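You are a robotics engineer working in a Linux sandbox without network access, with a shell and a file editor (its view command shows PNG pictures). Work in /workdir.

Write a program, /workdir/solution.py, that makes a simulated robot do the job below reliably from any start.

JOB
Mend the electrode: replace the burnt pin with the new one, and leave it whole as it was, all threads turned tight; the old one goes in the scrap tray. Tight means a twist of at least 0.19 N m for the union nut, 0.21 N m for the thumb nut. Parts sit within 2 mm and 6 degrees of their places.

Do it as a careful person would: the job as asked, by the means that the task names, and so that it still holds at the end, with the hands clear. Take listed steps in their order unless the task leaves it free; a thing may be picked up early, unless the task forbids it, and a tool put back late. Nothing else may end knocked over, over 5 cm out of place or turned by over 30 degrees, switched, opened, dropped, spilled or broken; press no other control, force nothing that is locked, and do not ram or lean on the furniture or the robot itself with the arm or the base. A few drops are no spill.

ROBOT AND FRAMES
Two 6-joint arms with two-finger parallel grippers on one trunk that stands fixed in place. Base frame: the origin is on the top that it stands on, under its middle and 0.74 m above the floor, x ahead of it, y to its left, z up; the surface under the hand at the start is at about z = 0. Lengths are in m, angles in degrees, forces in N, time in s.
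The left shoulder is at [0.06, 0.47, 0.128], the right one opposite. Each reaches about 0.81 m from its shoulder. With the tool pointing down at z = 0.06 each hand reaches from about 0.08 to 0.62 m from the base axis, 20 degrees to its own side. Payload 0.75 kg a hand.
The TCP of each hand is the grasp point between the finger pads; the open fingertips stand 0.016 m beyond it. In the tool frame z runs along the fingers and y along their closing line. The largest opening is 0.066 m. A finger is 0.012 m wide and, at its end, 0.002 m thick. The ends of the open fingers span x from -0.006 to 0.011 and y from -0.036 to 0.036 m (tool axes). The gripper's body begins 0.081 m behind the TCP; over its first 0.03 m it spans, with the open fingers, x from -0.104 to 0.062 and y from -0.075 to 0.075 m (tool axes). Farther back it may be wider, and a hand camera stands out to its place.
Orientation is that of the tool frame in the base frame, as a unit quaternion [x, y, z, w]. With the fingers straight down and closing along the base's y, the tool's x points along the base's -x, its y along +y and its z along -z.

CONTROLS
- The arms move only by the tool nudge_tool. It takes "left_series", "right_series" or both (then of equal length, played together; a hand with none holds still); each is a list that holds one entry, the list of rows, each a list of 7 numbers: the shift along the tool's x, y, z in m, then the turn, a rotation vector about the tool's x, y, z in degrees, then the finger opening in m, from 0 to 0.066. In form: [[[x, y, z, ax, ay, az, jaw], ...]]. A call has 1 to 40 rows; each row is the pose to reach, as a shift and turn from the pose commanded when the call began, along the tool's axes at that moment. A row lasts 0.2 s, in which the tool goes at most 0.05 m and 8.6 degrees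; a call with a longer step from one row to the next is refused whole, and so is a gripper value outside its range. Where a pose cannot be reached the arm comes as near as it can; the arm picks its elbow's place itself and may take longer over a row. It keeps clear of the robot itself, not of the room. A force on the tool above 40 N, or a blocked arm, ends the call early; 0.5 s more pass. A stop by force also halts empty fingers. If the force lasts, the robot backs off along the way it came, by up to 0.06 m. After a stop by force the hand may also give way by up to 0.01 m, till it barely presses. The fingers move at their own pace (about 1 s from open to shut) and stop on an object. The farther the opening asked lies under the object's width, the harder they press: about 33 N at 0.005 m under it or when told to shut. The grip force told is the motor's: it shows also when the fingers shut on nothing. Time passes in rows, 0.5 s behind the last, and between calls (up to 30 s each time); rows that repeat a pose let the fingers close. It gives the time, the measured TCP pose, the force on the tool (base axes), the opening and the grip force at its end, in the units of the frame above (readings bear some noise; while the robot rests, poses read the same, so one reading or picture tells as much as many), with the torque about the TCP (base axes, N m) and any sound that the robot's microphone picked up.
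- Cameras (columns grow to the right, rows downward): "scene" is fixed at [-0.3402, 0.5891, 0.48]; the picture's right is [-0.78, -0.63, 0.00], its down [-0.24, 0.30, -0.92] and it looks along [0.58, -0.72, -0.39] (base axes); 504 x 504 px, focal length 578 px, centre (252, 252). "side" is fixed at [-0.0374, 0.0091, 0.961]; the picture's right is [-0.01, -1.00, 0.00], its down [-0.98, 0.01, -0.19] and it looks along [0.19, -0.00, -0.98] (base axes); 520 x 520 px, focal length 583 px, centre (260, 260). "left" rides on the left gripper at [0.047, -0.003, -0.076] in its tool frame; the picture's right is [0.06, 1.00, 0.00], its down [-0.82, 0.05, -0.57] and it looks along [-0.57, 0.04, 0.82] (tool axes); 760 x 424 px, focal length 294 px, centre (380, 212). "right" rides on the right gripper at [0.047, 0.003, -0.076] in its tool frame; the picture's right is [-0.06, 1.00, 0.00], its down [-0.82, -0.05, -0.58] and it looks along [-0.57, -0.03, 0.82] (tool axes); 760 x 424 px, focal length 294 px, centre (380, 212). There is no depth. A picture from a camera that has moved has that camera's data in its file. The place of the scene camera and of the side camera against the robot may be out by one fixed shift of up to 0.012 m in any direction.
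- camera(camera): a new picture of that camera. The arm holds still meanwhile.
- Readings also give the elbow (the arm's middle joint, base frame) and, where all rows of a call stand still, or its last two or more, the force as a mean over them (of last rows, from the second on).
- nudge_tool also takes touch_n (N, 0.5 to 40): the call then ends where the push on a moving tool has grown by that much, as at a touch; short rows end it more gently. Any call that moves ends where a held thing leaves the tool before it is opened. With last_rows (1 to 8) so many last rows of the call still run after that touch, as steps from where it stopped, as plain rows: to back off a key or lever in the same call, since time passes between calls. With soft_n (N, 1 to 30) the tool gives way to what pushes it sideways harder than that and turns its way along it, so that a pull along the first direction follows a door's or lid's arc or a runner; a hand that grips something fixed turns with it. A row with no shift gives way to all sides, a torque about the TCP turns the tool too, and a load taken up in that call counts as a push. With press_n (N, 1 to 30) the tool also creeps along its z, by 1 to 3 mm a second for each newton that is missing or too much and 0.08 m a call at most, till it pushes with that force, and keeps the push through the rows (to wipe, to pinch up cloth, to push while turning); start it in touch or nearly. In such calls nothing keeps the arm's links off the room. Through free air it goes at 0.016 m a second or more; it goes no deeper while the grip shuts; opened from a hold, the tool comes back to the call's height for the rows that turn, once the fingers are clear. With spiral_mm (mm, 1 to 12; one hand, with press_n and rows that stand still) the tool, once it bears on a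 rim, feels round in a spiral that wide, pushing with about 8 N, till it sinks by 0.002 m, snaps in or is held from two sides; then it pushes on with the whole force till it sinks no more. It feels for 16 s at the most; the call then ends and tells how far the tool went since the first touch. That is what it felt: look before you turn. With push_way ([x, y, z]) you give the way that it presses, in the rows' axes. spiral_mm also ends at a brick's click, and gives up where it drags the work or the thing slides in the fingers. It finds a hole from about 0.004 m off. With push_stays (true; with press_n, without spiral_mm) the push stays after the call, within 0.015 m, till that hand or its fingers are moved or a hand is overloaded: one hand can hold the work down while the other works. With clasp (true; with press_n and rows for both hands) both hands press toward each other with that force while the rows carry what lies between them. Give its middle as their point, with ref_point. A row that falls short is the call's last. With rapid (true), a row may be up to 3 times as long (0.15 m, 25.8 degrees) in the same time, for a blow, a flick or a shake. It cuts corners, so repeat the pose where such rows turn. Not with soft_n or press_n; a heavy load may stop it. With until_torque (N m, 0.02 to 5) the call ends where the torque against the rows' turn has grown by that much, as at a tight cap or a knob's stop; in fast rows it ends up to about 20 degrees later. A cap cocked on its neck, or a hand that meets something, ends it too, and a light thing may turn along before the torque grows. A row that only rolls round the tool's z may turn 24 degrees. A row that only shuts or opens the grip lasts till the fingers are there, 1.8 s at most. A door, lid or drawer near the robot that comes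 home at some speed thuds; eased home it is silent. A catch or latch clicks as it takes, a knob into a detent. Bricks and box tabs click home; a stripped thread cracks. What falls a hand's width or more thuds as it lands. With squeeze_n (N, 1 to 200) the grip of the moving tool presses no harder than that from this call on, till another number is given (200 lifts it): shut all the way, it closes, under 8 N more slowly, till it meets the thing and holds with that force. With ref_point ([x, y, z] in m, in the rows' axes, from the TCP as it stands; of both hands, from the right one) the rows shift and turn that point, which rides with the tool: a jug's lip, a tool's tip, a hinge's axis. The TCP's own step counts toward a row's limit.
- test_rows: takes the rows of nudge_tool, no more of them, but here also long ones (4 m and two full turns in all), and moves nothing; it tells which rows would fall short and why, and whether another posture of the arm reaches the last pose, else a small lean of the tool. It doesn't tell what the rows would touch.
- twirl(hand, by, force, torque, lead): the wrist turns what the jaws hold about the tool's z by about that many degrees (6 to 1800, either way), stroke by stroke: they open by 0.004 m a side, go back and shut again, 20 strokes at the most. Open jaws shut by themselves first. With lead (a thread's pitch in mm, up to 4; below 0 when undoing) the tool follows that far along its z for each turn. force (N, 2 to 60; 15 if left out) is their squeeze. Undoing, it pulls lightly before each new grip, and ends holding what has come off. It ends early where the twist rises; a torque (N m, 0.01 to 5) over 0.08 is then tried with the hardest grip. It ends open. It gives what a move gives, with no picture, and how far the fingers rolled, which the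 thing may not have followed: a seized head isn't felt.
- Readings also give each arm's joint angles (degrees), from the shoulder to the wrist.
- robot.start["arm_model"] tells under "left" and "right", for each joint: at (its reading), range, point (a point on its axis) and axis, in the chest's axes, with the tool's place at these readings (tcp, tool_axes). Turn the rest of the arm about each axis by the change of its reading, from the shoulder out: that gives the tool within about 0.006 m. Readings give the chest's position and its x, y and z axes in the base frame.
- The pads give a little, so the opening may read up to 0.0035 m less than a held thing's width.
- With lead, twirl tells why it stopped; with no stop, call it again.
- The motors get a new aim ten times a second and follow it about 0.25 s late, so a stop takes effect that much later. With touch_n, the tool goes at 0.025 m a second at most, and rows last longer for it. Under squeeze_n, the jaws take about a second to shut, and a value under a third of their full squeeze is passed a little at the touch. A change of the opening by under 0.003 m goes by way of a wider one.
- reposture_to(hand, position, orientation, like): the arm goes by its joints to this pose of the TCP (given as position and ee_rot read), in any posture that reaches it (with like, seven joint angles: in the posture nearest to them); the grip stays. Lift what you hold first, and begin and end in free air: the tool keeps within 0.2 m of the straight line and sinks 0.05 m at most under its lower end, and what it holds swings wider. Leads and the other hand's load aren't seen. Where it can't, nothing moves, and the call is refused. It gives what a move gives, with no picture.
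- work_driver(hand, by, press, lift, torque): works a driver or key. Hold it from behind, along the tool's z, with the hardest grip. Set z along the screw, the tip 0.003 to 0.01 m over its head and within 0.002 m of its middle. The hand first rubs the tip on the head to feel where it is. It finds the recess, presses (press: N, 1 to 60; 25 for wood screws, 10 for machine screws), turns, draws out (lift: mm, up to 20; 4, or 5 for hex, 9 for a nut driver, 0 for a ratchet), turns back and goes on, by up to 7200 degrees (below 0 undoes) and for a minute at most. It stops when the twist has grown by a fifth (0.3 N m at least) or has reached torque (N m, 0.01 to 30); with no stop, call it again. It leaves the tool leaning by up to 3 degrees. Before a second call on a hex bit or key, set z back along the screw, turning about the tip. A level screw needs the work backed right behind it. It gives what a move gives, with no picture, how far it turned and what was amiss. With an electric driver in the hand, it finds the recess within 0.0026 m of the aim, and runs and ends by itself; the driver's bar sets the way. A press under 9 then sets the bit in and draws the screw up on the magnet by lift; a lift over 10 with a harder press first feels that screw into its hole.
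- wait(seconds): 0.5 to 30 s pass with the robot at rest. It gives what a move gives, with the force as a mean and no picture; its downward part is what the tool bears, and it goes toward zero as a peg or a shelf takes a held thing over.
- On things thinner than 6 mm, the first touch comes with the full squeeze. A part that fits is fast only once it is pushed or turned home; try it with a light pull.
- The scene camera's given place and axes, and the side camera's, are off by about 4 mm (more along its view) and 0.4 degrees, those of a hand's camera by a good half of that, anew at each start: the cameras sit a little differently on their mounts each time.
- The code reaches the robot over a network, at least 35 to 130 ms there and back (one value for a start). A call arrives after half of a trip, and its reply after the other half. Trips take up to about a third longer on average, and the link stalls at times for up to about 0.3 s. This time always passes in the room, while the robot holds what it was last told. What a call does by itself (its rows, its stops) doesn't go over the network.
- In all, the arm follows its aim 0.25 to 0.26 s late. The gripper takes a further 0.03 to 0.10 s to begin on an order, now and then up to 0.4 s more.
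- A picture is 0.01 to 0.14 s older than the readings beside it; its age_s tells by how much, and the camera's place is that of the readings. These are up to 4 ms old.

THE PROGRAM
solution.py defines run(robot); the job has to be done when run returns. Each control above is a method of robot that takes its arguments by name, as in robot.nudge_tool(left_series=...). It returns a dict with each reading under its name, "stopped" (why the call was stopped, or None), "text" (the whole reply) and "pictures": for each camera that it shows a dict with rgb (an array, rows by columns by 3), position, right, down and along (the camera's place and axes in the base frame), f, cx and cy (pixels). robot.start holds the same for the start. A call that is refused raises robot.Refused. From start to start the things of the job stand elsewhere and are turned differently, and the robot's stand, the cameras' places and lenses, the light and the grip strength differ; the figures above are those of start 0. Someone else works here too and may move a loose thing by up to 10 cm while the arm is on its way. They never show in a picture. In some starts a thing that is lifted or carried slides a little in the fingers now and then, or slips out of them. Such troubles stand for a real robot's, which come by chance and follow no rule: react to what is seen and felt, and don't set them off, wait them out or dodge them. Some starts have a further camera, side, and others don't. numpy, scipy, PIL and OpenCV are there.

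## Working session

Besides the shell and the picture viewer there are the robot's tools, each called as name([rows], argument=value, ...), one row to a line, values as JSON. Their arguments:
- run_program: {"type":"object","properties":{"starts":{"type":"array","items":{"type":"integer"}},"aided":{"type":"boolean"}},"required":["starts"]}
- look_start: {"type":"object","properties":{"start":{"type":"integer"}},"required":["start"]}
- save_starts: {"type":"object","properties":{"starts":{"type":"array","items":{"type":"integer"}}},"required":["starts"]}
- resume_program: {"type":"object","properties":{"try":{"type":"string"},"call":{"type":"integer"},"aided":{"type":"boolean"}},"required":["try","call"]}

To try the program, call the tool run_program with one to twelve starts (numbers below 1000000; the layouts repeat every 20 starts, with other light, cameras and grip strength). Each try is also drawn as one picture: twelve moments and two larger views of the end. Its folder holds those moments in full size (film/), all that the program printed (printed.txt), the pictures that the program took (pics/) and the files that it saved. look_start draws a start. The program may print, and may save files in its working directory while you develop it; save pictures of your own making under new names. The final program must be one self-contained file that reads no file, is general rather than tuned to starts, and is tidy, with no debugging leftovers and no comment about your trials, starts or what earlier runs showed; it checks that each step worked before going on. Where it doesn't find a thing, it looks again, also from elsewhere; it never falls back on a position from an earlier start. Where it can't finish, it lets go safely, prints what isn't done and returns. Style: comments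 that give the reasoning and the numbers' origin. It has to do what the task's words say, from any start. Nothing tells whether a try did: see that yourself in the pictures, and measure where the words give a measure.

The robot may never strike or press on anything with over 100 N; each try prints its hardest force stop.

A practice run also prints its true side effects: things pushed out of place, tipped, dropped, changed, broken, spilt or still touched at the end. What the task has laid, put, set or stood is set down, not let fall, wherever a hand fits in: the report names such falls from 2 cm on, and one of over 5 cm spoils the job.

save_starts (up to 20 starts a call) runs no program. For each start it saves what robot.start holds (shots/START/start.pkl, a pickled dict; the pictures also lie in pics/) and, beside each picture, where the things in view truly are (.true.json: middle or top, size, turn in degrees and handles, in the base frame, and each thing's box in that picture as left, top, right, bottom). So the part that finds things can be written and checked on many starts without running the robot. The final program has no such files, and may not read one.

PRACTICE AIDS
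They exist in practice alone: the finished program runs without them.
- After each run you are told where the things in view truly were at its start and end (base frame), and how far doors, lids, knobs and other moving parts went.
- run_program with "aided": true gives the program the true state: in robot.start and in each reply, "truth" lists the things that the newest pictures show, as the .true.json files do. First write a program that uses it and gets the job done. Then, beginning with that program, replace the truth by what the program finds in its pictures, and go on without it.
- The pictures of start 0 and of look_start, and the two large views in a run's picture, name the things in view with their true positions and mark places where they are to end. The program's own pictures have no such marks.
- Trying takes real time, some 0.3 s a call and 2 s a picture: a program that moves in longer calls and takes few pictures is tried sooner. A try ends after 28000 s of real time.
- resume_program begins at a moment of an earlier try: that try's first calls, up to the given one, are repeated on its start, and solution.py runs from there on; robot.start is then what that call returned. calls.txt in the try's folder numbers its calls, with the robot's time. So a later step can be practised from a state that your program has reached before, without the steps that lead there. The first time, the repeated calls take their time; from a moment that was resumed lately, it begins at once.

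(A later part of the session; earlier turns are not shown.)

run_program(starts=[230,231,232,233,234,235,236,237,238,239,240,241])

```text
start 230: the program ran to its end; ended at 1056 s after 427 calls; force stops 0; side effects: none; picture: runs/045_start230/film.png
truly, at the start (base frame, m): new pin middle [0.21, -0.19, 0.037], turned -90.0 degrees; copper electrode face middle [0.15, 0.0, 0.074], turned -90.0 degrees; spatter guard middle [0.15, 0.0, 0.077], turned -90.0 degrees; union nut middle [0.15, 0.0, 0.061], turned -90.0 degrees; thumb nut middle [0.15, 0.058, 0.091], turned -90.0 degrees; thumb nut middle [0.15, -0.058, 0.091], turned -90.0 degrees; burnt pin middle [0.15, 0.0, 0.073], turned -90.0 degrees; scrap tray top [0.21, 0.26, 0.004], turned -87.0 degrees; leaflet middle [0.43, -0.093, 0.133], turned -74.0 degrees; scrap tray middle [0.21, 0.26, 0.014], turned -87.0 degrees
truly, at the end (base frame, m): new pin middle [0.15, 0.0, 0.073], turned -89.0 degrees; copper electrode face middle [0.15, 0.0, 0.074], turned -119.0 degrees; spatter guard middle [0.15, 0.0, 0.077], turned -90.0 degrees; union nut middle [0.15, 0.0, 0.061], turned 75.0 degrees; thumb nut middle [0.15, 0.058, 0.091], turned -177.0 degrees; thumb nut middle [0.15, -0.058, 0.091], turned 171.0 degrees; burnt pin middle [0.21, 0.261, 0.037], turned -89.0 degrees; scrap tray top [0.21, 0.26, 0.004], turned -87.0 degrees; scrap tray middle [0.21, 0.26, 0.014], turned -87.0 degrees; leaflet middle [0.43, -0.093, 0.133], turned -74.0 degrees
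The electrode is mended, and the burnt pin is in the scrap tray.

start 231: the program ran to its end; ended at 1082 s after 458 calls; force stops 0; side effects: none; picture: runs/045_start231/film.png
truly, at the start (base frame, m): new pin middle [0.21, -0.19, 0.037], turned -90.0 degrees; copper electrode face middle [0.15, 0.0, 0.074], turned -90.0 degrees; spatter guard middle [0.15, 0.0, 0.077], turned -90.0 degrees; union nut middle [0.15, 0.0, 0.061], turned -90.0 degrees; thumb nut middle [0.15, 0.058, 0.091], turned -90.0 degrees; thumb nut middle [0.15, -0.058, 0.091], turned -90.0 degrees; burnt pin middle [0.15, 0.0, 0.073], turned -90.0 degrees; scrap tray top [0.21, 0.26, 0.004], turned -87.0 degrees; leaflet middle [0.42, 0.102, 0.133], turned -95.0 degrees; scrap tray middle [0.21, 0.26, 0.014], turned -87.0 degrees
truly, at the end (base frame, m): new pin middle [0.15, 0.0, 0.073], turned -90.0 degrees; copper electrode face middle [0.15, 0.0, 0.074], turned -91.0 degrees; spatter guard middle [0.15, 0.0, 0.077], turned -90.0 degrees; union nut middle [0.15, 0.0, 0.061], turned 6.0 degrees; thumb nut middle [0.15, 0.058, 0.091], turned -157.0 degrees; thumb nut middle [0.15, -0.058, 0.091], turned 171.0 degrees; burnt pin middle [0.206, 0.258, 0.037], turned -91.0 degrees; scrap tray top [0.21, 0.26, 0.004], turned -87.0 degrees; scrap tray middle [0.21, 0.26, 0.014], turned -87.0 degrees; leaflet middle [0.42, 0.102, 0.133], turned -95.0 degrees
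The electrode is mended, and the burnt pin is in the scrap tray.

start 232: the program ran to its end; ended at 1050 s after 438 calls; force stops 0; side effects: none; picture: runs/045_start232/film.png
truly, at the start (base frame, m): new pin middle [0.04, 0.19, 0.037], turned 90.0 degrees; copper electrode face middle [0.1, 0.0, 0.074], turned 90.0 degrees; spatter guard middle [0.1, 0.0, 0.077], turned 90.0 degrees; union nut middle [0.1, 0.0, 0.061], turned 90.0 degrees; thumb nut middle [0.1, -0.058, 0.091], turned 90.0 degrees; thumb nut middle [0.1, 0.058, 0.091], turned 90.0 degrees; burnt pin middle [0.1, 0.0, 0.073], turned 90.0 degrees; scrap tray top [0.04, -0.26, 0.004], turned 93.0 degrees; scrap tray middle [0.04, -0.26, 0.014], turned 93.0 degrees
truly, at the end (base frame, m): new pin middle [0.1, 0.0, 0.073], turned 90.0 degrees; copper electrode face middle [0.1, 0.0, 0.074], turned 90.0 degrees; spatter guard middle [0.1, 0.0, 0.077], turned 90.0 degrees; union nut middle [0.1, 0.0, 0.061], turned -148.0 degrees; thumb nut middle [0.1, -0.058, 0.091], turned -5.0 degrees; thumb nut middle [0.1, 0.058, 0.091], turned -62.0 degrees; burnt pin middle [0.039, -0.261, 0.037], turned 98.0 degrees; scrap tray top [0.04, -0.26, 0.004], turned 93.0 degrees; scrap tray middle [0.04, -0.26, 0.014], turned 93.0 degrees
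The electrode is mended, and the burnt pin is in the scrap tray.

start 233: the program ran to its end; ended at 1086 s after 447 calls; force stops 0; side effects: none; picture: runs/045_start233/film.png
truly, at the start (base frame, m): new pin middle [0.21, -0.19, 0.037], turned -90.0 degrees; copper electrode face middle [0.15, 0.0, 0.074], turned -90.0 degrees; spatter guard middle [0.15, 0.0, 0.077], turned -90.0 degrees; union nut middle [0.15, 0.0, 0.061], turned -90.0 degrees; thumb nut middle [0.15, 0.058, 0.091], turned -90.0 degrees; thumb nut middle [0.15, -0.058, 0.091], turned -90.0 degrees; burnt pin middle [0.15, 0.0, 0.073], turned -90.0 degrees; scrap tray top [0.21, 0.26, 0.004], turned -87.0 degrees; leaflet middle [0.358, -0.111, 0.133], turned -97.0 degrees; scrap tray middle [0.21, 0.26, 0.014], turned -87.0 degrees
truly, at the end (base frame, m): new pin middle [0.15, 0.0, 0.073], turned -150.0 degrees; copper electrode face middle [0.15, 0.0, 0.074], turned -90.0 degrees; spatter guard middle [0.15, 0.0, 0.077], turned -90.0 degrees; union nut middle [0.15, 0.0, 0.061], turned 57.0 degrees; thumb nut middle [0.15, 0.058, 0.091], turned 174.0 degrees; thumb nut middle [0.15, -0.058, 0.091], turned 165.0 degrees; burnt pin middle [0.21, 0.259, 0.037], turned -89.0 degrees; scrap tray top [0.21, 0.26, 0.004], turned -87.0 degrees; scrap tray middle [0.21, 0.26, 0.014], turned -87.0 degrees; leaflet middle [0.358, -0.111, 0.133], turned -97.0 degrees
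The electrode is mended, and the burnt pin is in the scrap tray.

start 234: the program ran to its end; ended at 1032 s after 436 calls; force stops 0; side effects: none; picture: runs/045_start234/film.png
truly, at the start (base frame, m): new pin middle [0.21, -0.19, 0.037], turned -90.0 degrees; copper electrode face middle [0.15, 0.0, 0.074], turned -90.0 degrees; spatter guard middle [0.15, 0.0, 0.077], turned -90.0 degrees; union nut middle [0.15, 0.0, 0.061], turned -90.0 degrees; thumb nut middle [0.15, 0.058, 0.091], turned -90.0 degrees; thumb nut middle [0.15, -0.058, 0.091], turned -90.0 degrees; burnt pin middle [0.15, 0.0, 0.073], turned -90.0 degrees; scrap tray top [0.152, 0.155, 0.004], turned -159.0 degrees; leaflet middle [0.377, 0.106, 0.133], turned -81.0 degrees; scrap tray middle [0.152, 0.155, 0.014], turned -159.0 degrees
truly, at the end (base frame, m): new pin middle [0.15, 0.0, 0.073], turned -90.0 degrees; copper electrode face middle [0.15, 0.0, 0.074], turned -91.0 degrees; spatter guard middle [0.15, 0.0, 0.077], turned -90.0 degrees; union nut middle [0.15, 0.0, 0.061], turned 63.0 degrees; thumb nut middle [0.15, 0.058, 0.091], turned 169.0 degrees; thumb nut middle [0.15, -0.058, 0.091], turned 175.0 degrees; burnt pin middle [0.152, 0.154, 0.037], turned -90.0 degrees; scrap tray top [0.152, 0.155, 0.004], turned -159.0 degrees; scrap tray middle [0.152, 0.155, 0.014], turned -159.0 degrees; leaflet middle [0.377, 0.106, 0.133], turned -81.0 degrees
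The electrode is mended, and the burnt pin is in the scrap tray.

start 235: the program ran to its end; ended at 1376 s after 452 calls; force stops 2, the hardest at 49 N; side effects: none; picture: runs/045_start235/film.png
truly, at the start (base frame, m): new pin middle [0.21, -0.19, 0.037], turned -90.0 degrees; copper electrode face middle [0.15, 0.0, 0.074], turned -90.0 degrees; spatter guard middle [0.15, 0.0, 0.077], turned -90.0 degrees; union nut middle [0.15, 0.0, 0.061], turned -90.0 degrees; thumb nut middle [0.15, 0.058, 0.091], turned -90.0 degrees; thumb nut middle [0.15, -0.058, 0.091], turned -90.0 degrees; burnt pin middle [0.15, 0.0, 0.073], turned -90.0 degrees; scrap tray top [0.152, 0.156, 0.004], turned -14.0 degrees; leaflet middle [0.461, -0.028, 0.133], turned -75.0 degrees; scrap tray middle [0.152, 0.156, 0.014], turned -14.0 degrees
truly, at the end (base frame, m): new pin middle [0.21, -0.19, 0.037], turned -90.0 degrees; insulating sleeve middle [0.167, -0.118, 0.022], turned 162.0 degrees; copper electrode face middle [0.167, -0.118, 0.033], turned 160.0 degrees; spatter guard middle [0.285, -0.086, 0.005], turned -90.0 degrees; union nut middle [0.057, -0.109, 0.009], turned 32.0 degrees; thumb nut middle [0.254, 0.03, 0.009], turned 163.0 degrees; thumb nut middle [0.117, -0.147, 0.009], turned -143.0 degrees; burnt pin middle [0.167, -0.118, 0.033], turned -120.0 degrees; scrap tray top [0.152, 0.156, 0.004], turned -14.0 degrees; scrap tray middle [0.152, 0.156, 0.014], turned -14.0 degrees; leaflet middle [0.461, -0.028, 0.133], turned -75.0 degrees
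the right arm was stopped on its way: stopped in row 14 (right hand): the force on the tool passed its limit at 47 N (the readings are from after the stop); the commanded pose is now the measured one; trying again
the electrode face is nowhere to be seen; trying again
the electrode face is nowhere to be seen; trying again
the electrode face is nowhere to be seen; trying again
the electrode face is nowhere to be seen; trying again
Stopped: gave up on the electrode face. Not done: lay aside electrode face, lay aside sleeve, scrap burnt pin, install new pin, install sleeve, install electrode face, install union nut, install spatter guard, install thumb nut, install thumb nut, scrap burnt pin.

start 236: the program ran to its end; ended at 1027 s after 436 calls; force stops 0; side effects: none; picture: runs/045_start236/film.png
truly, at the start (base frame, m): new pin middle [0.21, -0.19, 0.037], turned -90.0 degrees; copper electrode face middle [0.15, 0.0, 0.074], turned -90.0 degrees; spatter guard middle [0.15, 0.0, 0.077], turned -90.0 degrees; union nut middle [0.15, 0.0, 0.061], turned -90.0 degrees; thumb nut middle [0.15, 0.058, 0.091], turned -90.0 degrees; thumb nut middle [0.15, -0.058, 0.091], turned -90.0 degrees; burnt pin middle [0.15, 0.0, 0.073], turned -90.0 degrees; scrap tray top [0.21, 0.26, 0.004], turned -87.0 degrees; leaflet middle [0.429, -0.023, 0.133], turned -80.0 degrees; scrap tray middle [0.21, 0.26, 0.014], turned -87.0 degrees
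truly, at the end (base frame, m): new pin middle [0.15, 0.0, 0.073], turned -90.0 degrees; copper electrode face middle [0.15, 0.0, 0.074], turned -90.0 degrees; spatter guard middle [0.15, 0.0, 0.077], turned -90.0 degrees; union nut middle [0.15, 0.0, 0.061], turned 66.0 degrees; thumb nut middle [0.15, 0.058, 0.091], turned 121.0 degrees; thumb nut middle [0.15, -0.058, 0.091], turned 178.0 degrees; burnt pin middle [0.21, 0.258, 0.037], turned -90.0 degrees; scrap tray top [0.21, 0.26, 0.004], turned -87.0 degrees; scrap tray middle [0.21, 0.26, 0.014], turned -87.0 degrees; leaflet middle [0.429, -0.023, 0.133], turned -80.0 degrees
The electrode is mended, and the burnt pin is in the scrap tray.

start 237: the program ran to its end; ended at 1097 s after 466 calls; force stops 0; side effects: none; picture: runs/045_start237/film.png
truly, at the start (base frame, m): new pin middle [0.04, 0.19, 0.037], turned 90.0 degrees; copper electrode face middle [0.1, 0.0, 0.074], turned 90.0 degrees; spatter guard middle [0.1, 0.0, 0.077], turned 90.0 degrees; union nut middle [0.1, 0.0, 0.061], turned 90.0 degrees; thumb nut middle [0.1, -0.058, 0.091], turned 90.0 degrees; thumb nut middle [0.1, 0.058, 0.091], turned 90.0 degrees; burnt pin middle [0.1, 0.0, 0.073], turned 90.0 degrees; scrap tray top [0.04, -0.26, 0.004], turned 93.0 degrees; scrap tray middle [0.04, -0.26, 0.014], turned 93.0 degrees
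truly, at the end (base frame, m): new pin middle [0.1, 0.0, 0.073], turned 91.0 degrees; copper electrode face middle [0.1, 0.0, 0.074], turned 90.0 degrees; spatter guard middle [0.1, 0.0, 0.077], turned 90.0 degrees; union nut middle [0.1, 0.0, 0.061], turned -108.0 degrees; thumb nut middle [0.1, -0.058, 0.091], turned -9.0 degrees; thumb nut middle [0.1, 0.058, 0.091], turned 0.0 degrees; burnt pin middle [0.04, -0.262, 0.037], turned 90.0 degrees; scrap tray top [0.04, -0.26, 0.004], turned 93.0 degrees; scrap tray middle [0.04, -0.26, 0.014], turned 93.0 degrees; leaflet middle [-0.202, -0.12, 0.133], turned 79.0 degrees
The electrode is mended, and the burnt pin is in the scrap tray.

start 238: the program ran to its end; ended at 1045 s after 435 calls; force stops 0; side effects: none; picture: runs/045_start238/film.png
truly, at the start (base frame, m): new pin middle [0.21, -0.19, 0.037], turned -90.0 degrees; copper electrode face middle [0.15, 0.0, 0.074], turned -90.0 degrees; spatter guard middle [0.15, 0.0, 0.077], turned -90.0 degrees; union nut middle [0.15, 0.0, 0.061], turned -90.0 degrees; thumb nut middle [0.15, 0.058, 0.091], turned -90.0 degrees; thumb nut middle [0.15, -0.058, 0.091], turned -90.0 degrees; burnt pin middle [0.15, 0.0, 0.073], turned -90.0 degrees; scrap tray top [0.21, 0.26, 0.004], turned -87.0 degrees; leaflet middle [0.44, -0.052, 0.133], turned -74.0 degrees; scrap tray middle [0.21, 0.26, 0.014], turned -87.0 degrees
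truly, at the end (base frame, m): new pin middle [0.15, 0.0, 0.073], turned -89.0 degrees; copper electrode face middle [0.15, 0.0, 0.074], turned -89.0 degrees; spatter guard middle [0.15, 0.0, 0.077], turned -90.0 degrees; union nut middle [0.15, 0.0, 0.061], turned -15.0 degrees; thumb nut middle [0.15, 0.058, 0.091], turned 115.0 degrees; thumb nut middle [0.15, -0.058, 0.091], turned -70.0 degrees; burnt pin middle [0.209, 0.258, 0.037], turned -88.0 degrees; scrap tray top [0.21, 0.26, 0.004], turned -87.0 degrees; scrap tray middle [0.21, 0.26, 0.014], turned -87.0 degrees; leaflet middle [0.44, -0.052, 0.133], turned -74.0 degrees
the thumb nut slipped out of the right hand; trying again
The electrode is mended, and the burnt pin is in the scrap tray.

start 239: the program ran to its end; ended at 892 s after 323 calls; force stops 0; side effects: none; picture: runs/045_start239/film.png
truly, at the start (base frame, m): new pin middle [0.21, -0.19, 0.037], turned -90.0 degrees; copper electrode face middle [0.15, 0.0, 0.074], turned -90.0 degrees; spatter guard middle [0.15, 0.0, 0.077], turned -90.0 degrees; union nut middle [0.15, 0.0, 0.061], turned -90.0 degrees; thumb nut middle [0.15, 0.058, 0.091], turned -90.0 degrees; thumb nut middle [0.15, -0.058, 0.091], turned -90.0 degrees; burnt pin middle [0.15, 0.0, 0.073], turned -90.0 degrees; scrap tray top [0.21, 0.26, 0.004], turned -87.0 degrees; leaflet middle [0.485, 0.033, 0.133], turned -102.0 degrees; scrap tray middle [0.21, 0.26, 0.014], turned -87.0 degrees
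truly, at the end (base frame, m): new pin middle [0.21, -0.19, 0.037], turned -90.0 degrees; insulating sleeve middle [0.174, -0.122, 0.012], turned -114.0 degrees; copper electrode face middle [0.044, -0.106, 0.014], turned -119.0 degrees; spatter guard middle [0.105, -0.186, 0.005], turned -90.0 degrees; union nut middle [0.242, -0.109, 0.009], turned 94.0 degrees; thumb nut middle [0.187, 0.137, 0.009], turned -140.0 degrees; thumb nut middle [0.249, -0.049, 0.009], turned -165.0 degrees; burnt pin middle [0.146, 0.04, 0.019], turned 99.0 degrees; scrap tray top [0.21, 0.26, 0.004], turned -87.0 degrees; scrap tray middle [0.21, 0.26, 0.014], turned -87.0 degrees
the spatter guard slipped out of the right hand; trying again
the fingers have no room to get at the burnt pin; trying again
the fingers have no room to get at the burnt pin; trying again
the fingers have no room to get at the burnt pin; trying again
the fingers have no room to get at the burnt pin; trying again
the fingers have no room to get at the burnt pin; trying again
Stopped: gave up on the burnt pin. Not done: scrap burnt pin, install new pin, install sleeve, install electrode face, install union nut, install spatter guard, install thumb nut, install thumb nut, scrap burnt pin.

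start 240: the program ran to its end; ended at 1009 s after 425 calls; force stops 0; side effects: none; picture: runs/045_start240/film.png
truly, at the start (base frame, m): new pin middle [0.21, -0.19, 0.037], turned -90.0 degrees; copper electrode face middle [0.15, 0.0, 0.074], turned -90.0 degrees; spatter guard middle [0.15, 0.0, 0.077], turned -90.0 degrees; union nut middle [0.15, 0.0, 0.061], turned -90.0 degrees; thumb nut middle [0.15, 0.058, 0.091], turned -90.0 degrees; thumb nut middle [0.15, -0.058, 0.091], turned -90.0 degrees; burnt pin middle [0.15, 0.0, 0.073], turned -90.0 degrees; scrap tray top [0.21, 0.26, 0.004], turned -87.0 degrees; leaflet middle [0.455, 0.018, 0.133], turned -79.0 degrees; scrap tray middle [0.21, 0.26, 0.014], turned -87.0 degrees
truly, at the end (base frame, m): new pin middle [0.15, 0.0, 0.073], turned -90.0 degrees; copper electrode face middle [0.15, 0.0, 0.074], turned -90.0 degrees; spatter guard middle [0.15, 0.0, 0.077], turned -90.0 degrees; union nut middle [0.15, 0.0, 0.061], turned 17.0 degrees; thumb nut middle [0.15, 0.058, 0.091], turned 157.0 degrees; thumb nut middle [0.15, -0.058, 0.091], turned 144.0 degrees; burnt pin middle [0.207, 0.262, 0.037], turned -90.0 degrees; scrap tray top [0.21, 0.26, 0.004], turned -87.0 degrees; scrap tray middle [0.21, 0.26, 0.014], turned -87.0 degrees; leaflet middle [0.455, 0.018, 0.133], turned -79.0 degrees
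The electrode is mended, and the burnt pin is in the scrap tray.

start 241: the program ran to its end; ended at 1034 s after 434 calls; force stops 0; side effects: none; picture: runs/045_start241/film.png
truly, at the start (base frame, m): new pin middle [0.04, 0.19, 0.037], turned 90.0 degrees; copper electrode face middle [0.1, 0.0, 0.074], turned 90.0 degrees; spatter guard middle [0.1, 0.0, 0.077], turned 90.0 degrees; union nut middle [0.1, 0.0, 0.061], turned 90.0 degrees; thumb nut middle [0.1, -0.058, 0.091], turned 90.0 degrees; thumb nut middle [0.1, 0.058, 0.091], turned 90.0 degrees; burnt pin middle [0.1, 0.0, 0.073], turned 90.0 degrees; scrap tray top [0.04, -0.26, 0.004], turned 93.0 degrees; scrap tray middle [0.04, -0.26, 0.014], turned 93.0 degrees
truly, at the end (base frame, m): new pin middle [0.1, 0.0, 0.073], turned 89.0 degrees; copper electrode face middle [0.1, 0.0, 0.074], turned 89.0 degrees; spatter guard middle [0.1, 0.0, 0.077], turned 90.0 degrees; union nut middle [0.1, 0.0, 0.061], turned -142.0 degrees; thumb nut middle [0.1, -0.058, 0.091], turned -3.0 degrees; thumb nut middle [0.1, 0.058, 0.091], turned -39.0 degrees; burnt pin middle [0.04, -0.261, 0.037], turned 89.0 degrees; scrap tray top [0.04, -0.26, 0.004], turned 93.0 degrees; scrap tray middle [0.04, -0.26, 0.014], turned 93.0 degrees
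The electrode is mended, and the burnt pin is in the scrap tray.
```

View /workdir/runs/045_start235/film.png

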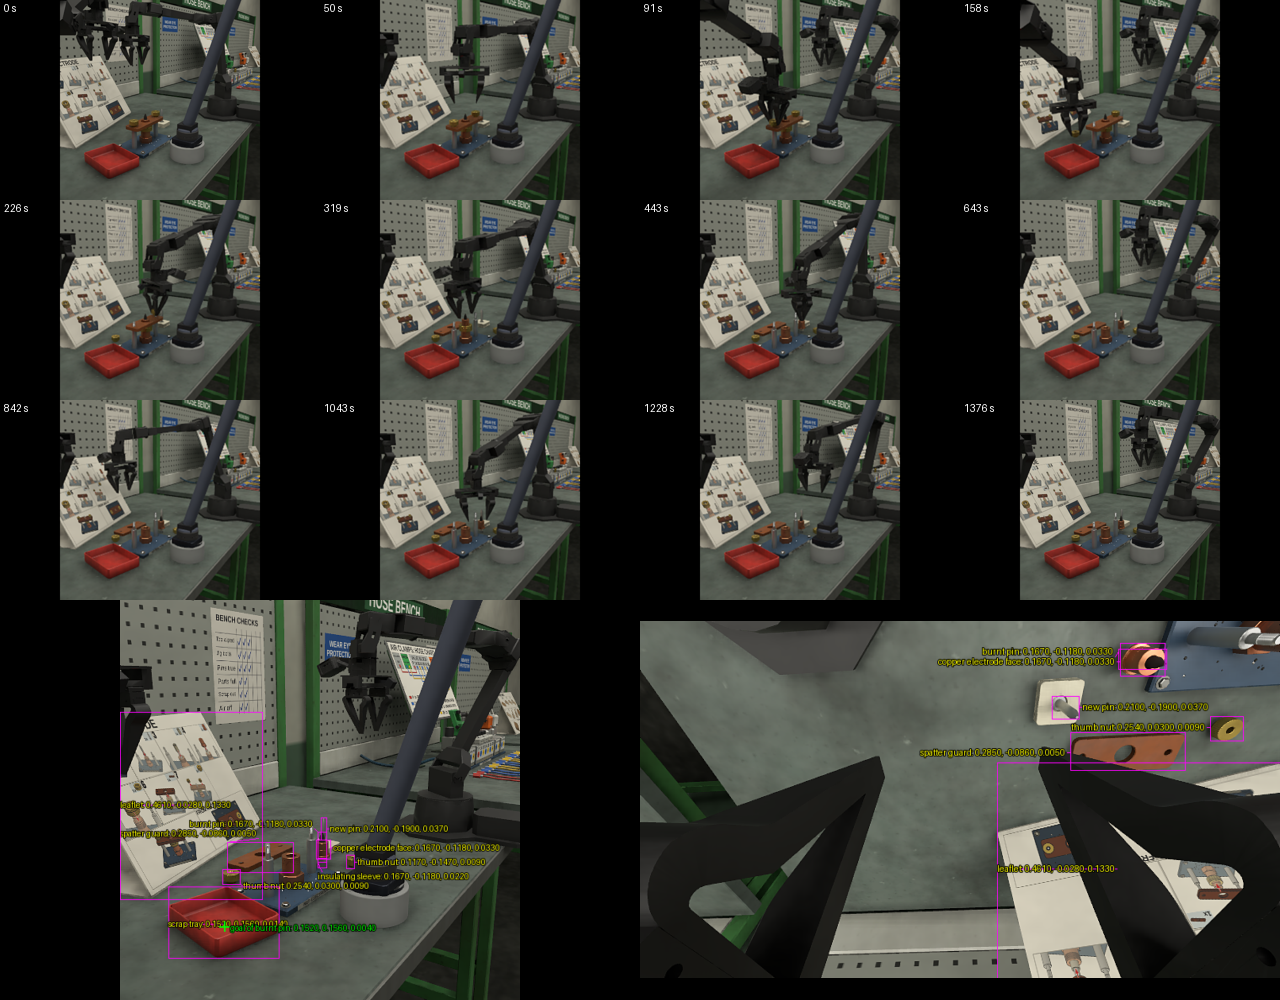

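View /workdir/runs/045_start239/film.png

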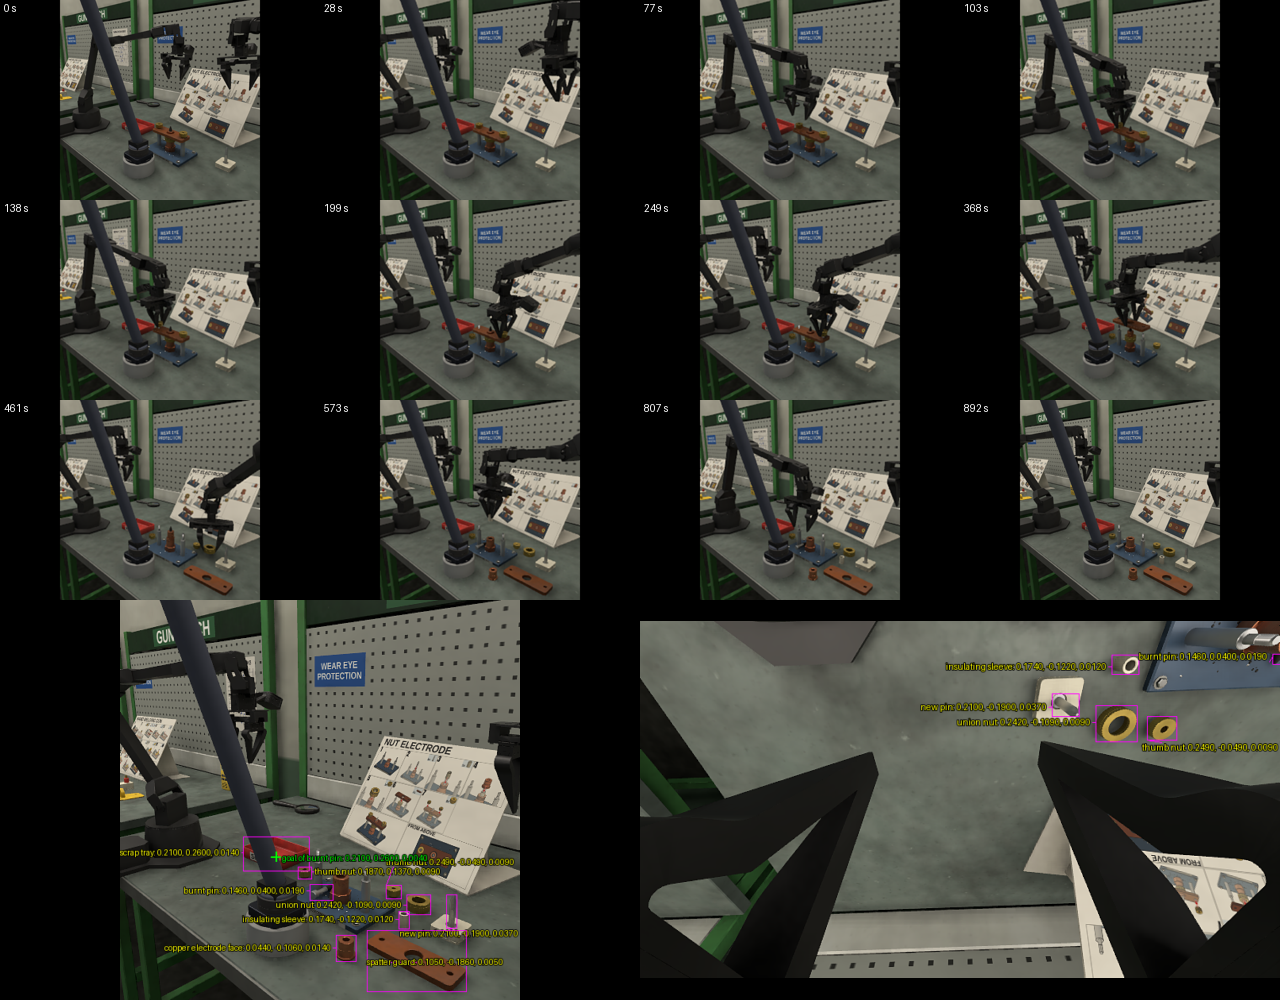

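```bash
cd /workdir && sed -n 420,900p solution.py
```

```text
class Trouble(Exception):
    """A step could not be done."""


class Slipped(Trouble):
    """The part has left the fingers."""


class Arm:
    """Knows where the hand truly is. The readings are put right by 20 unknowns, learnt from pictures:
    the joints' zeros (6), the sag of shoulder and elbow with reach (2), the arm's stand against the
    jig (6) and the camera's seat on the hand (6)."""

    def __init__(self, robot, name):
        self.robot, self.name = robot, name
        model, chest = robot.start['arm_model'][name], np.array(robot.start['chest position'])
        self.home = np.array(model['at'])[JOINTS] * DEG
        self.limits = np.array(model['range'])[JOINTS] * DEG
        self.points = np.array(model['point'])[JOINTS] + chest
        self.axes = np.array(model['axis'])[JOINTS]
        self.axes /= np.linalg.norm(self.axes, axis=1, keepdims=True)
        self.home_tool = pose(robot.start[name + '_position'],
                              Rotation.from_matrix(np.array(model['tool_axes']).T).as_matrix())
        self.shoulder = self.points[1]
        self.side = np.sign(self.shoulder[1])
        self.clockwise = np.sign(self.axes[5] @ self.home_tool[:3, 2])   # the arms are mirror images
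        place, right, along = (np.array(v, float) for v in MOUNTS[name])
        self.mount = pose(place * MM, Rotation.from_matrix(np.c_[right, np.cross(along, right), along]).as_matrix())
        self.errors = np.zeros(20)
        # The task's 2 to 6 degrees at the tool come to about 1.5 degrees a joint. The stand is loose
        # along the bench, because the jig's place is fixed from a first, rough sighting.
        self.prior = np.diag(1 / np.r_[np.array([0.7, 0.7, 1, 1.5, 1.5, 2]) * DEG, 0.01, 0.01,
                                       np.array([25, 25, 1]) * MM, np.array([0.3, 0.3, 4]) * DEG,
                                       [1.7 * MM] * 3, [0.2 * DEG] * 3] ** 2)
        self.doubt = np.linalg.inv(self.prior)
        self.sightings = []
        self.holding, self.in_hand, self.practised = None, None, False
        self.take(robot.start)
        self.jaw = min(WIDE_OPEN, self.opening)
        # Rows count from the commanded pose, which is never told: it is tracked for each joint,
        # together with the joint's slack, by a Kalman filter.
        self.command, self.slack = self.q.copy(), SLACK.copy()
        self.track = np.array([np.diag([s / 2, s / 4]) ** 2 for s in SLACK])

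    # ---- kinematics

    def chain(self, q):
        """The tool's pose for joint angles q, and the joints' axes and points."""
        T, axes, points = np.eye(4), [], []
        for axis, point, angle in zip(self.axes, self.points, q - self.home):
            axes.append(T[:3, :3] @ axis)
            points.append(apply(T, point))
            rot = turn(axis * angle)
            T = T @ pose(point - rot @ point, rot)
        return T @ self.home_tool, np.array(axes), np.array(points)

    def model(self, q, errors):
        """The true tool pose for the readings q, and its twist (tool axes) per joint and per unknown."""
        _, axes, points = self.chain(q)
        lever = (np.cross(points[4] - points[1:3], [0, 0, -1]) * axes[1:3]).sum(1)
        T, axes, points = self.chain(q + errors[:6] + np.r_[0, lever * errors[6:8], 0, 0, 0])
        per_joint = adjoint(inv(T)) @ np.c_[np.cross(points, axes), axes].T
        T = twist(errors[8:14]) @ T
        return T, per_joint, np.c_[per_joint, per_joint[:, 1:3] * lever, adjoint(inv(T))]

    def solve(self, goal, q, errors):
        """Joint angles near q that bring the tool to the goal, or None if there are none."""
        for _ in range(30):
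            T, per_joint, _ = self.model(q, errors)
            miss = untwist(inv(T) @ goal)
            if np.abs(miss).max() < 1e-5:
                return q
            step = np.linalg.solve(per_joint.T @ per_joint + 1e-6 * np.eye(6), per_joint.T @ miss)
            q = q + step / max(1, np.abs(step).max() / 0.4)
        return None

    def take(self, reply):
        """Keeps a reply's readings. The angles come in 0.1 degrees, the pose finer: so use the pose."""
        self.reply = reply
        read = pose(reply[self.name + '_position'], Rotation.from_quat(reply[self.name + '_ee_rot']).as_matrix())
        q = np.array(reply[self.name + '_joint angles'])[JOINTS] * DEG
        fine = self.solve(read, q, np.zeros(20))
        self.q = q if fine is None else fine
        self.opening = reply[self.name + '_opening']
        self.torque = reply[self.name + '_wrist_torque'][2]

    @property
    def tool(self):
        return self.model(self.q, self.errors)[0]

    @property
    def calibrated(self):
        return any(q is not None for q, *_ in self.sightings)

    @property
    def rolled(self):
        """The last joint's angle, clockwise from above."""
        return self.clockwise * self.q[5]

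    def turned(self, tool):
        """The tool's yaw, within half a turn of where the arm points: that is how the last joint gets to it."""
        ahead = np.arctan2(tool[1, 3] - self.shoulder[1], tool[0, 3] - self.shoulder[0])
        return ahead + wrap(yaw_of(tool) - ahead)

    @property
    def lens(self):
        """The camera in the tool's frame."""
        return self.mount @ twist(self.errors[14:])

    # ---- learning from pictures

    def look(self):
        view = View(self.robot.camera(camera=self.name)['pictures'][self.name])
        view.arm, view.q, view.opening = self, self.q, self.opening
        if all(q is not None for q, *_ in self.sightings) and not self.holding:
            self.learn_lens(view)
        view.mask_fingers(inv(self.lens), self.opening)
        return view

    def camera(self, view):
        """Where the camera stood for this picture, by all that has been learnt up to now."""
        return self.model(view.q, self.errors)[0] @ self.lens

    def expect(self, q, thing, errors):
        """A thing's pose in the camera's frame, and how it twists with each unknown. With q None the
        thing is the tool itself."""
        lens = self.mount @ twist(errors[14:])
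        if q is None:
            return inv(lens), -np.c_[np.zeros((6, 14)), adjoint(lens)]
        tool, _, per_unknown = self.model(q, errors)
        back = inv(thing) @ tool
        return inv(back @ lens), -np.c_[adjoint(back) @ per_unknown, adjoint(back @ lens)]

    def learn(self, q, thing, fit):
        """Adds a sighting and fits the unknowns anew. The model is good near where it was fitted, so
        a sighting counts the less the farther from here it was made; one that is at odds with the
        rest counts less too."""
        weak = np.linalg.inv(spread(20, 10))
        self.sightings.append((q, thing, fit.T @ twist(np.linalg.solve(fit.information + weak, fit.pull)),
                               np.linalg.inv(fit.information + weak)))
        for round_ in range(4):
            here = self.tool
            normal, right = self.prior.copy(), -self.prior @ self.errors
            for q, thing, seen, noise in self.sightings[:6] + self.sightings[6:][-24:]:
                expected, J = self.expect(q, thing, self.errors)
                if q is not None:
                    tool = thing @ inv(expected) @ inv(self.lens)
                    away = untwist(inv(here) @ tool)
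                    away = np.linalg.norm(away[:3]) + 0.02 * np.linalg.norm(away[3:])
                    carry = adjoint(inv(thing) @ tool)
                    noise = noise + carry @ spread(0.1 + 8 * away, 0.08 + 2 * away) @ carry.T
                weight = np.linalg.inv(noise)
                miss = untwist(inv(expected) @ seen)
                if round_:
                    weight = weight / (1 + miss @ weight @ miss / 12)
                normal += J.T @ weight @ J
                right += J.T @ weight @ miss
            self.errors = self.errors + np.linalg.solve(normal, right)
        self.doubt = np.linalg.inv(normal)

    def learn_lens(self, view):
        """Finds the camera's seat from where the empty fingers show in its picture."""
        expected, J = self.expect(None, None, self.errors)
        fit = view.fit(expected, J @ self.doubt @ J.T, finger_edges(view.opening), (), expected,
                       (10, 8, 6, 4, 2.5, 1.5, 1, 0.7))
        if fit.share > 0.75:
            self.learn(None, None, fit)

    # ---- moving

    def posture(self, goal):
        """Joint angles for the goal with the wrist bent down and clear of all stops, or None."""
        q = np.r_[self.q[:3], 0, 80 * DEG, 0]
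        q[5] = self.clockwise * wrap(yaw_of(self.chain(q)[0]) - yaw_of(goal))
        q = self.solve(goal, q, self.errors)
        if q is not None:
            q[5] = wrap(q[5])
            # Nearly stretched (elbow under 25 degrees) or with a straight wrist, small moves of the tool
            # take large ones of the joints.
            if (np.abs(q - self.limits.mean(1)) < np.ptp(self.limits, axis=1) / 2 - 6 * DEG).all() \
                    and q[2] > 25 * DEG and q[4] > 15 * DEG:
                return q
        return None

    def play(self, rows, **options):
        """Plays rows and tells whether they ran to their end."""
        try:
            self.take(self.robot.nudge_tool(**{self.name + '_series': [np.array(rows, float).tolist()]}, **options))
        except self.robot.Refused as refusal:
            raise Trouble(f'a move of the {self.name} arm was refused: {refusal}') from None
        if self.reply['stopped']:
            self.lose_track()
        if self.holding and (self.opening < 0.003 or 'left the tool' in (self.reply['stopped'] or '')):
            raise Slipped(f'the {self.holding.name} slipped out of the {self.name} hand')
        return not self.reply['stopped']

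    def send(self, commands, **options):
        """Plays commanded joint angles as rows."""
        while commands:
            back, rows = inv(self.chain(self.command)[0]), []
            for q in commands[:40]:
                x = untwist(back @ self.chain(q)[0])
                if np.linalg.norm(x[3:]) > 165 * DEG:   # past a half turn the rotation vector would flip
                    break
                rows.append([*x[:3], *x[3:] / DEG, self.jaw])
            if not self.play(rows, **options):
                return False
            self.command, commands = commands[len(rows) - 1].copy(), commands[len(rows):]
        return True

    def lose_track(self):
        """After a call that set the command by itself, take it to be where the arm is."""
        self.command = self.q.copy()
        self.track[:, 0, 0] += self.slack ** 2

    def path(self, goals, step):
        """Joint angles along straight lines through the goals, `step` apart, easing in at the end."""
        path, start = [self.q], self.tool
        for goal in goals:
            x = untwist(inv(start) @ goal)
            count = int(np.ceil(max(np.linalg.norm(x[:3]) / step, np.linalg.norm(x[3:]) / (7 * DEG), 1)))
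            shares = list(np.arange(1, count + 1) / count)
            if goal is goals[-1] and np.linalg.norm(x[:3]) > 0.004:
                shares[-1:] = [1 - 0.35 / count, 1 - 0.1 / count, 1]
            for share in shares:
                q = self.solve(start @ twist(share * x), path[-1], self.errors)
                if q is None:
                    raise Trouble(f'the {self.name} arm does not reach {goal[:3, 3].round(3)}')
                path.append(q)
            start = goal

    def move(self, *goals, step=0.025, free=True, **options):
        """Moves the true tool through the goals. Each joint is commanded ahead by its slack; at the end
        the command is taken back to the middle of the slack, so that the arm neither creeps on nor
        leans. `free` says that nothing will hold it back, so its lag tells the command and the slack."""
        path = self.path(goals, step)
        way, mark, commands = np.zeros(6), path[0].copy(), []
        for q in path[1:]:
            moved = np.abs(q - mark) > 0.02 * DEG
            way[moved], mark[moved] = np.sign(q - mark)[moved], q[moved]
            commands.append(q + way * self.slack)
        commands += [commands[-1]] * 2 + [path[-1]]
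        if not self.send(self.thin(commands), **options):
            return False
        self.track[:, 0, 0] += (0.04 * DEG) ** 2 + (0.004 * np.abs(path[-1] - path[0])) ** 2
        self.track[:, 1, 1] += (0.03 * SLACK) ** 2
        for j in np.nonzero(free * way)[0]:
            # The joint stopped one true slack short of the command that was held.
            h = np.array([1, -way[j]])
            gain = self.track[j] @ h / (h @ self.track[j] @ h + (0.06 * DEG) ** 2)
            shift, more = gain * (self.q[j] - path[-1][j])
            self.command[j] += shift
            self.slack[j] = np.clip(self.slack[j] + more, 0.5 * SLACK[j], 2.5 * SLACK[j])
            self.track[j] -= np.outer(gain, h @ self.track[j])
        return True

    def thin(self, commands):
        """Splits each step that is longer than a row may be (0.05 m, 8.6 degrees)."""
        rows, last = [], self.command
        for q in commands:
            x = untwist(inv(self.chain(last)[0]) @ self.chain(q)[0])
            count = int(max(np.linalg.norm(x[:3]) / 0.045, np.linalg.norm(x[3:]) / (8 * DEG))) + 1
            rows += [last + (q - last) * k / count for k in range(1, count + 1)]
            last = q
        return rows

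    def miss(self, goal):
        """How far the tool is from the goal: the shift in the base's axes, and the angle."""
        tool = self.tool
        return goal[:3, 3] - tool[:3, 3], np.linalg.norm(untwist(inv(tool) @ goal)[3:])

    def settle(self, goal, within, **options):
        """Corrects until the tool stands on the goal or touches; the height may be off by twice as much."""
        for _ in range(5):
            shift, angle = self.miss(goal)
            if np.hypot(*shift[:2]) < within and abs(shift[2]) < 2 * within and angle < within / MM * DEG:
                return
            if not self.move(goal, **options):
                return

    def set_jaw(self, jaw):
        self.jaw = min(jaw, WIDE_OPEN)
        self.play([[0, 0, 0, 0, 0, 0, self.jaw]] * 2)

    def roll(self, angle, jaw, rise=0.0, rate=23 * DEG, hold=0, **options):
        """Sets the jaw, then turns the last joint alone (clockwise from above if positive), rising along
        the tool's axis as a nut does on its thread."""
        self.jaw = jaw
        shares = [*np.linspace(0, 1, int(abs(angle) / rate) + 2), *[1] * hold]
        if not self.play([[0, 0, -rise * share, 0, 0, angle * share / DEG, jaw] for share in shares], **options):
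            return False
        self.command = self.solve(self.chain(self.command)[0] @ pose(-rise * UP), self.command, np.zeros(20))
        self.command = self.command + [0, 0, 0, 0, 0, self.clockwise * angle]
        return True


# ---------------------------------------------------------------- the things of the job

# Hues in degrees. The bench and the steel parts have too little colour to count as any of them.
RED, BROWN, COPPER, BRASS = (-12, 11), (12, 32), (12, 36), (34, 66)


class Thing:
    """A thing with its shape, its pose T (None while unknown), its tint, the tilts in degrees that it
    can rest at, and the turn after which it looks the same (0 if it is round)."""

    def __init__(self, name, shape, tint=None, rests=(0,), period=0, T=None):
        self.name, self.shape, self.tint, self.rests, self.period, self.T = name, shape, tint, rests, period, T
        self.astray = False   # true when it has fallen, or is for another reason not at T
        self.clouds = [solid.cloud() for solid in shape]
        self.cloud = np.vstack(self.clouds)
        self.low, self.high = self.cloud.min(0), self.cloud.max(0)
        self.middle = (self.low + self.high) / 2
        self.size = np.linalg.norm(self.high - self.middle)

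    @property
    def place(self):
        return apply(self.T, self.middle)

    def resting(self, xy, floor, rot):
        """Its pose when it lies turned by rot on a floor of that height, with its middle over xy."""
        return pose([*(xy[:2] - (rot @ self.middle)[:2]), floor - (self.cloud @ rot[2]).min()], rot)

    def turn_like(self, T):
        """Of its poses that look the same, takes the one that is turned most like T."""
        if self.period:
            period = self.period * DEG
            self.T = self.T @ upright([0, 0, 0], period * round((yaw_of(T) - yaw_of(self.T)) / period))

    def turns(self, tilt):
        """The ways it can be turned at this tilt, close enough for a fit to bridge the gaps."""
        period = self.period if tilt % 180 == 0 else 360
        return [turn(yaw * DEG * UP) @ turn([0, tilt * DEG, 0])
                for yaw in np.arange(0, max(period, 1), 10 if self.size > 0.03 else 20)]


class Part(Thing):
    """A part of the electrode. In mm: its seat on the jig (x, z), the height at which its foot comes
    free of the rest, its width between the fingers, the TCP's height over its foot for a grip from
    above, the height of the place to grip it by when it has fallen over, and the lift at which the
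    loose part inside it, if taken along, can still drop back. A nut has a thread: its pitch in mm
    and the number of turns."""

    def __init__(self, name, shape, tint, rests, seat, free, width, grip, belly, parted=0, thread=None, tight=0,
                 period=0):
        super().__init__(name, shape, tint, rests, period)
        self.seat = pose([seat[0] * MM, 0, seat[1] * MM])
        self.free, self.width, self.grip, self.belly, self.parted = np.array([free, width, grip, belly, parted]) * MM
        self.pitch, self.turns_on = (thread[0] * MM, thread[1]) if thread else (0, 0)
        # Where it comes to rest when it is dropped into place: a nut on the start of its thread.
        self.loose = raised(self.seat, self.pitch * self.turns_on)
        # In the tool's frame when it is gripped from above, on the middle of the pads.
        self.upright_hold = inv(fingers_down([PAD[0], 0, self.grip], 0))
        self.undone = 0.0   # turns from its seat
        self.jaw, self.tight = min(self.width + 0.014, WIDE_OPEN), tight

    def gap(self, T, points):
        """How near it comes at pose T to the points or to the bench."""
        lowest = apply(T, corners(self.low, self.high))[:, 2].min()
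        return min(box_gap(apply(inv(T), points), self.low, self.high), lowest)


# All sizes are in mm, measured from hand camera pictures taken from several sides. The jig's frame is on
# the bench under the electrode's axis, with x along the plate.
STUDS = (58, -58)
PLATE_TOP, TRAY_FLOOR, HOLDER_FLOOR = 10 * MM, 4 * MM, 4 * MM
JIG = [Solid(0, 9.3, 1.5, 'tb', core=(84, 54)),                                            # plate
       Solid(10, 26, 21, ''), Solid(26, 59.9, 14.9, 'th', holes=[(0, 0, 8.9)]),            # the electrode's body
       *(Solid(10, 11, 7.4, 't', at=(x, y)) for x in (-75, 75) for y in (-45, 45)),        # washers
       *(Solid(10, 72, 8, 'tbs', at=(x, 0)) for x in STUDS),                               # posts
       *(Solid(72, 96.8, 3.9, 't', at=(x, 0), r_top=3) for x in STUDS)]                    # their threads
TRAY = [Solid(0, 3.9, 8, '', core=(57, 42)), Solid(0, 27.5, 8, 't', core=(57, 42), hollow=True)]
HOLDER = [Solid(0, 16, 5, 'tbh', core=(20, 20), holes=[(0, 0, 8.8)])]
PIN = [Solid(0, 10, 8, 'tbs'), Solid(10, 56, 5, 's'), Solid(56, 66, 5, 'st', r_top=1.2)]
SLEEVE = [Solid(0, 24, 8, 'tbshu', holes=[(0, 0, 5.45)])]
FACE = [Solid(0, 3.6, 14.75, 'tbsu', holes=[(0, 0, 8.9)]), Solid(3.6, 27.8, 11.9, 'tbsh', holes=[(0, 0, 5.75)])]
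UNION_NUT = [Solid(0, 12, 20.7, 'bsu', holes=[(0, 0, 15.4)]), Solid(12, 17.9, 20.7, 'tshu', holes=[(0, 0, 12.8)])]
GUARD = [Solid(0, 9.6, 6.9, 'tbh', core=(65, 18), holes=[(0, 0, 14.2)] + [(x, 0, 4.8) for x in STUDS])]
THUMB_NUT = [Solid(0, 6, 8.9, 'tbsu', holes=[(0, 0, 4.4)]), Solid(6, 17.9, 13.7, 'tbsh', holes=[(0, 0, 4.4)])]
# The robot's trunk: a foot, and a pole that leans back by 1 in 3.
TRUNK = [Solid(0, 50, 48, ''), Solid(50, 95, 40, '')] + [
    Solid(z, z + 10, 19, '', at=((90 - z) / 3, 0)) for z in range(95, 500, 10)]
ARM_FOOT = [Solid(0, 60, 110, ''), Solid(60, 200, 75, '')]   # with the shoulder on it


# ---------------------------------------------------------------- room for the hand

TIP = 0.0155                            # the fingertips' z in the tool's frame
PAD = np.array([0.003, 0.0, 0.0115])    # the middle of the pads near the tips, which is where they bear
GRAZE = 0.004                           # the tips may graze the bench: they count as so much farther from it
# The gripper's body fills the span that the task gives only as a cross, as pictures of it show: the
# fingers' rail, the wrist with its bracket, and the camera.
HAND_BOXES = np.array([[[-28, -75, -112], [28, 75, -68]], [[-104, -32, -200], [45, 32, -81]],
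                       [[30, -15, -110], [62, 15, -62]]]) * MM


def box_gap(points, low, high):
    """How near the points come to the box; below 0 if one is inside."""
    out = np.maximum(low - points, points - high)
    return (np.linalg.norm(np.maximum(out, 0), axis=1) + np.minimum(out.max(1), 0)).min(initial=1)


def corners(low, high):
    return np.stack(np.meshgrid(*np.c_[low, high]), -1).reshape(-1, 3)


def hand_gaps(tool, jaw, points):
    """How near the fingers come to the points or to the bench, and how near the rest of the hand."""
    points = apply(inv(tool), points)
    x, y, z = points.T
    back = np.clip(TIP - z, 0, 0.09)   # the fingers widen from their tips by the slopes of FINGER_EDGES
    fingers = np.max([-0.001 - 0.37 * back - x, x - 0.0085 - 0.2 * back, z - TIP, -0.081 - z,
                      jaw / 2 - np.abs(y), np.abs(y) - jaw / 2 - 0.002 - 0.45 * back], axis=0)
    tips = apply(tool, corners([-0.001, -jaw / 2, TIP], [0.0085, jaw / 2, TIP]))
    return np.array([min(fingers.min(initial=1), tips[:, 2].min() + GRAZE),
                     min(min(box_gap(points, *box), apply(tool, corners(*box))[:, 2].min()) for box in HAND_BOXES)])


class Bench:
    """A map of where the bench is bare, in cells of 5 mm."""

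    CELL, LOW, HIGH = 0.005, np.array([-0.3, -0.55]), np.array([0.6, 0.55])

    def __init__(self, views, jig, things):
        x, y = np.meshgrid(*(np.arange(a, b, self.CELL) for a, b in zip(self.LOW, self.HIGH)), indexing='ij')
        self.cells = np.stack([x, y, 0 * x], -1)
        bare = np.zeros(x.shape, np.uint8)
        for view in views:
            back = inv(view.arm.camera(view))
            seen = apply(back, self.cells)
            ok = view.shows(seen)
            u, v = view.project(seen[ok]).round().astype(int).T
            bare[ok] |= self.bare_pixels(view, view.outline(apply(back @ jig.T, jig.cloud), 15))[v, u]
        # Under the known things the bench is taken to go on, since they are reckoned with by their shapes.
        for thing in things:
            points = apply(thing.T, thing.cloud)
            hull = cv2.convexHull(np.stack(self.index(points[points[:, 2] < 0.1])[::-1], 1).astype(np.int32))
            cv2.fillConvexPoly(bare, hull, 1)
            cv2.polylines(bare, [hull], True, 1, 5)
        bare = cv2.morphologyEx(bare, cv2.MORPH_CLOSE, np.ones((5, 5), np.uint8))
        self.room = cv2.distanceTransform(bare, cv2.DIST_L2, 5) * self.CELL
        # What is wider than 75 mm, half as much again as the holder, is the leaflet or lies beyond the bench.
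        wide = cv2.morphologyEx(1 - bare, cv2.MORPH_OPEN, cv2.getStructuringElement(cv2.MORPH_ELLIPSE, (15, 15)))
        self.foreign = cv2.dilate(wide, np.ones((3, 3)))
        # What else stands there is of unknown height. It is taken to rise from its border by 2 in 1, a little
        # steeper than the leaflet leans, up to the leaflet's 0.27 m. That faces the work, and its sides are upright.
        depth = cv2.distanceTransform(1 - bare, cv2.DIST_L2, 5)
        rows, middle = np.arange(len(bare))[:, None], self.index(jig.place[None])[0][0]
        ahead = rows - np.maximum.accumulate(np.where(wide & (rows > middle), 0, rows))
        behind = np.minimum.accumulate(np.where(wide & (rows < middle), len(bare), rows)[::-1])[::-1] - rows
        # Spread by 40 mm sideways, this also holds at the sides of a leaflet that is turned by 17 degrees.
        depth = np.maximum(depth, wide * cv2.dilate((ahead + behind).astype(np.float32), np.ones((1, 17))))
        heights = np.minimum(2 * self.CELL * depth, 0.27)[::3, ::3]
        beside = np.maximum(cv2.erode(heights, np.ones((3, 3))), self.CELL)
        self.cloud = np.vstack([(self.cells[::3, ::3] + (heights - down)[..., None] * UP)[heights - down >= beside]
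                                for down in np.arange(0, 0.27, 0.035)])

    @staticmethod
    def bare_pixels(view, near_jig):
        """The bench is the patch without edges that lies around the jig, and any other of the same colour."""
        smooth = ~cv2.dilate((view.slope > 0.035).astype(np.uint8), np.ones((3, 3))).astype(bool) & (view.blind == 0)
        count, labels, stats, _ = cv2.connectedComponentsWithStats(smooth.astype(np.uint8), connectivity=4)
        contact = np.bincount(labels[near_jig], minlength=count)
        large = [k for k in np.argsort(-contact) if k and stats[k, cv2.CC_STAT_AREA] > 1500]
        if not large or not contact[large[0]]:
            return np.zeros_like(smooth)
        colours = np.log([view.rgb[labels == k].mean(0) + 1 for k in large])
        return np.isin(labels, [k for k, colour in zip(large, colours)
                                if np.abs(colour - colours[0]).max() < 0.25 and np.ptp(colour - colours[0]) < 0.06])

    def foreign_pixels(self, view):
        """The pixels that show the leaflet's foot or what lies beyond the bench."""
        back = inv(view.arm.camera(view))
        to_camera = np.c_[back[:3, [1, 0]] * self.CELL, apply(back, np.r_[self.LOW, 0])]
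        lens = np.c_[view.f * np.eye(3)[:, :2], [*view.centre, 1]]
        return cv2.warpPerspective(self.foreign, lens @ to_camera, view.blind.shape[::-1], borderValue=1) > 0

    def index(self, points):
        return tuple(np.clip(((points[:, :2] - self.LOW) / self.CELL).round().astype(int),
```

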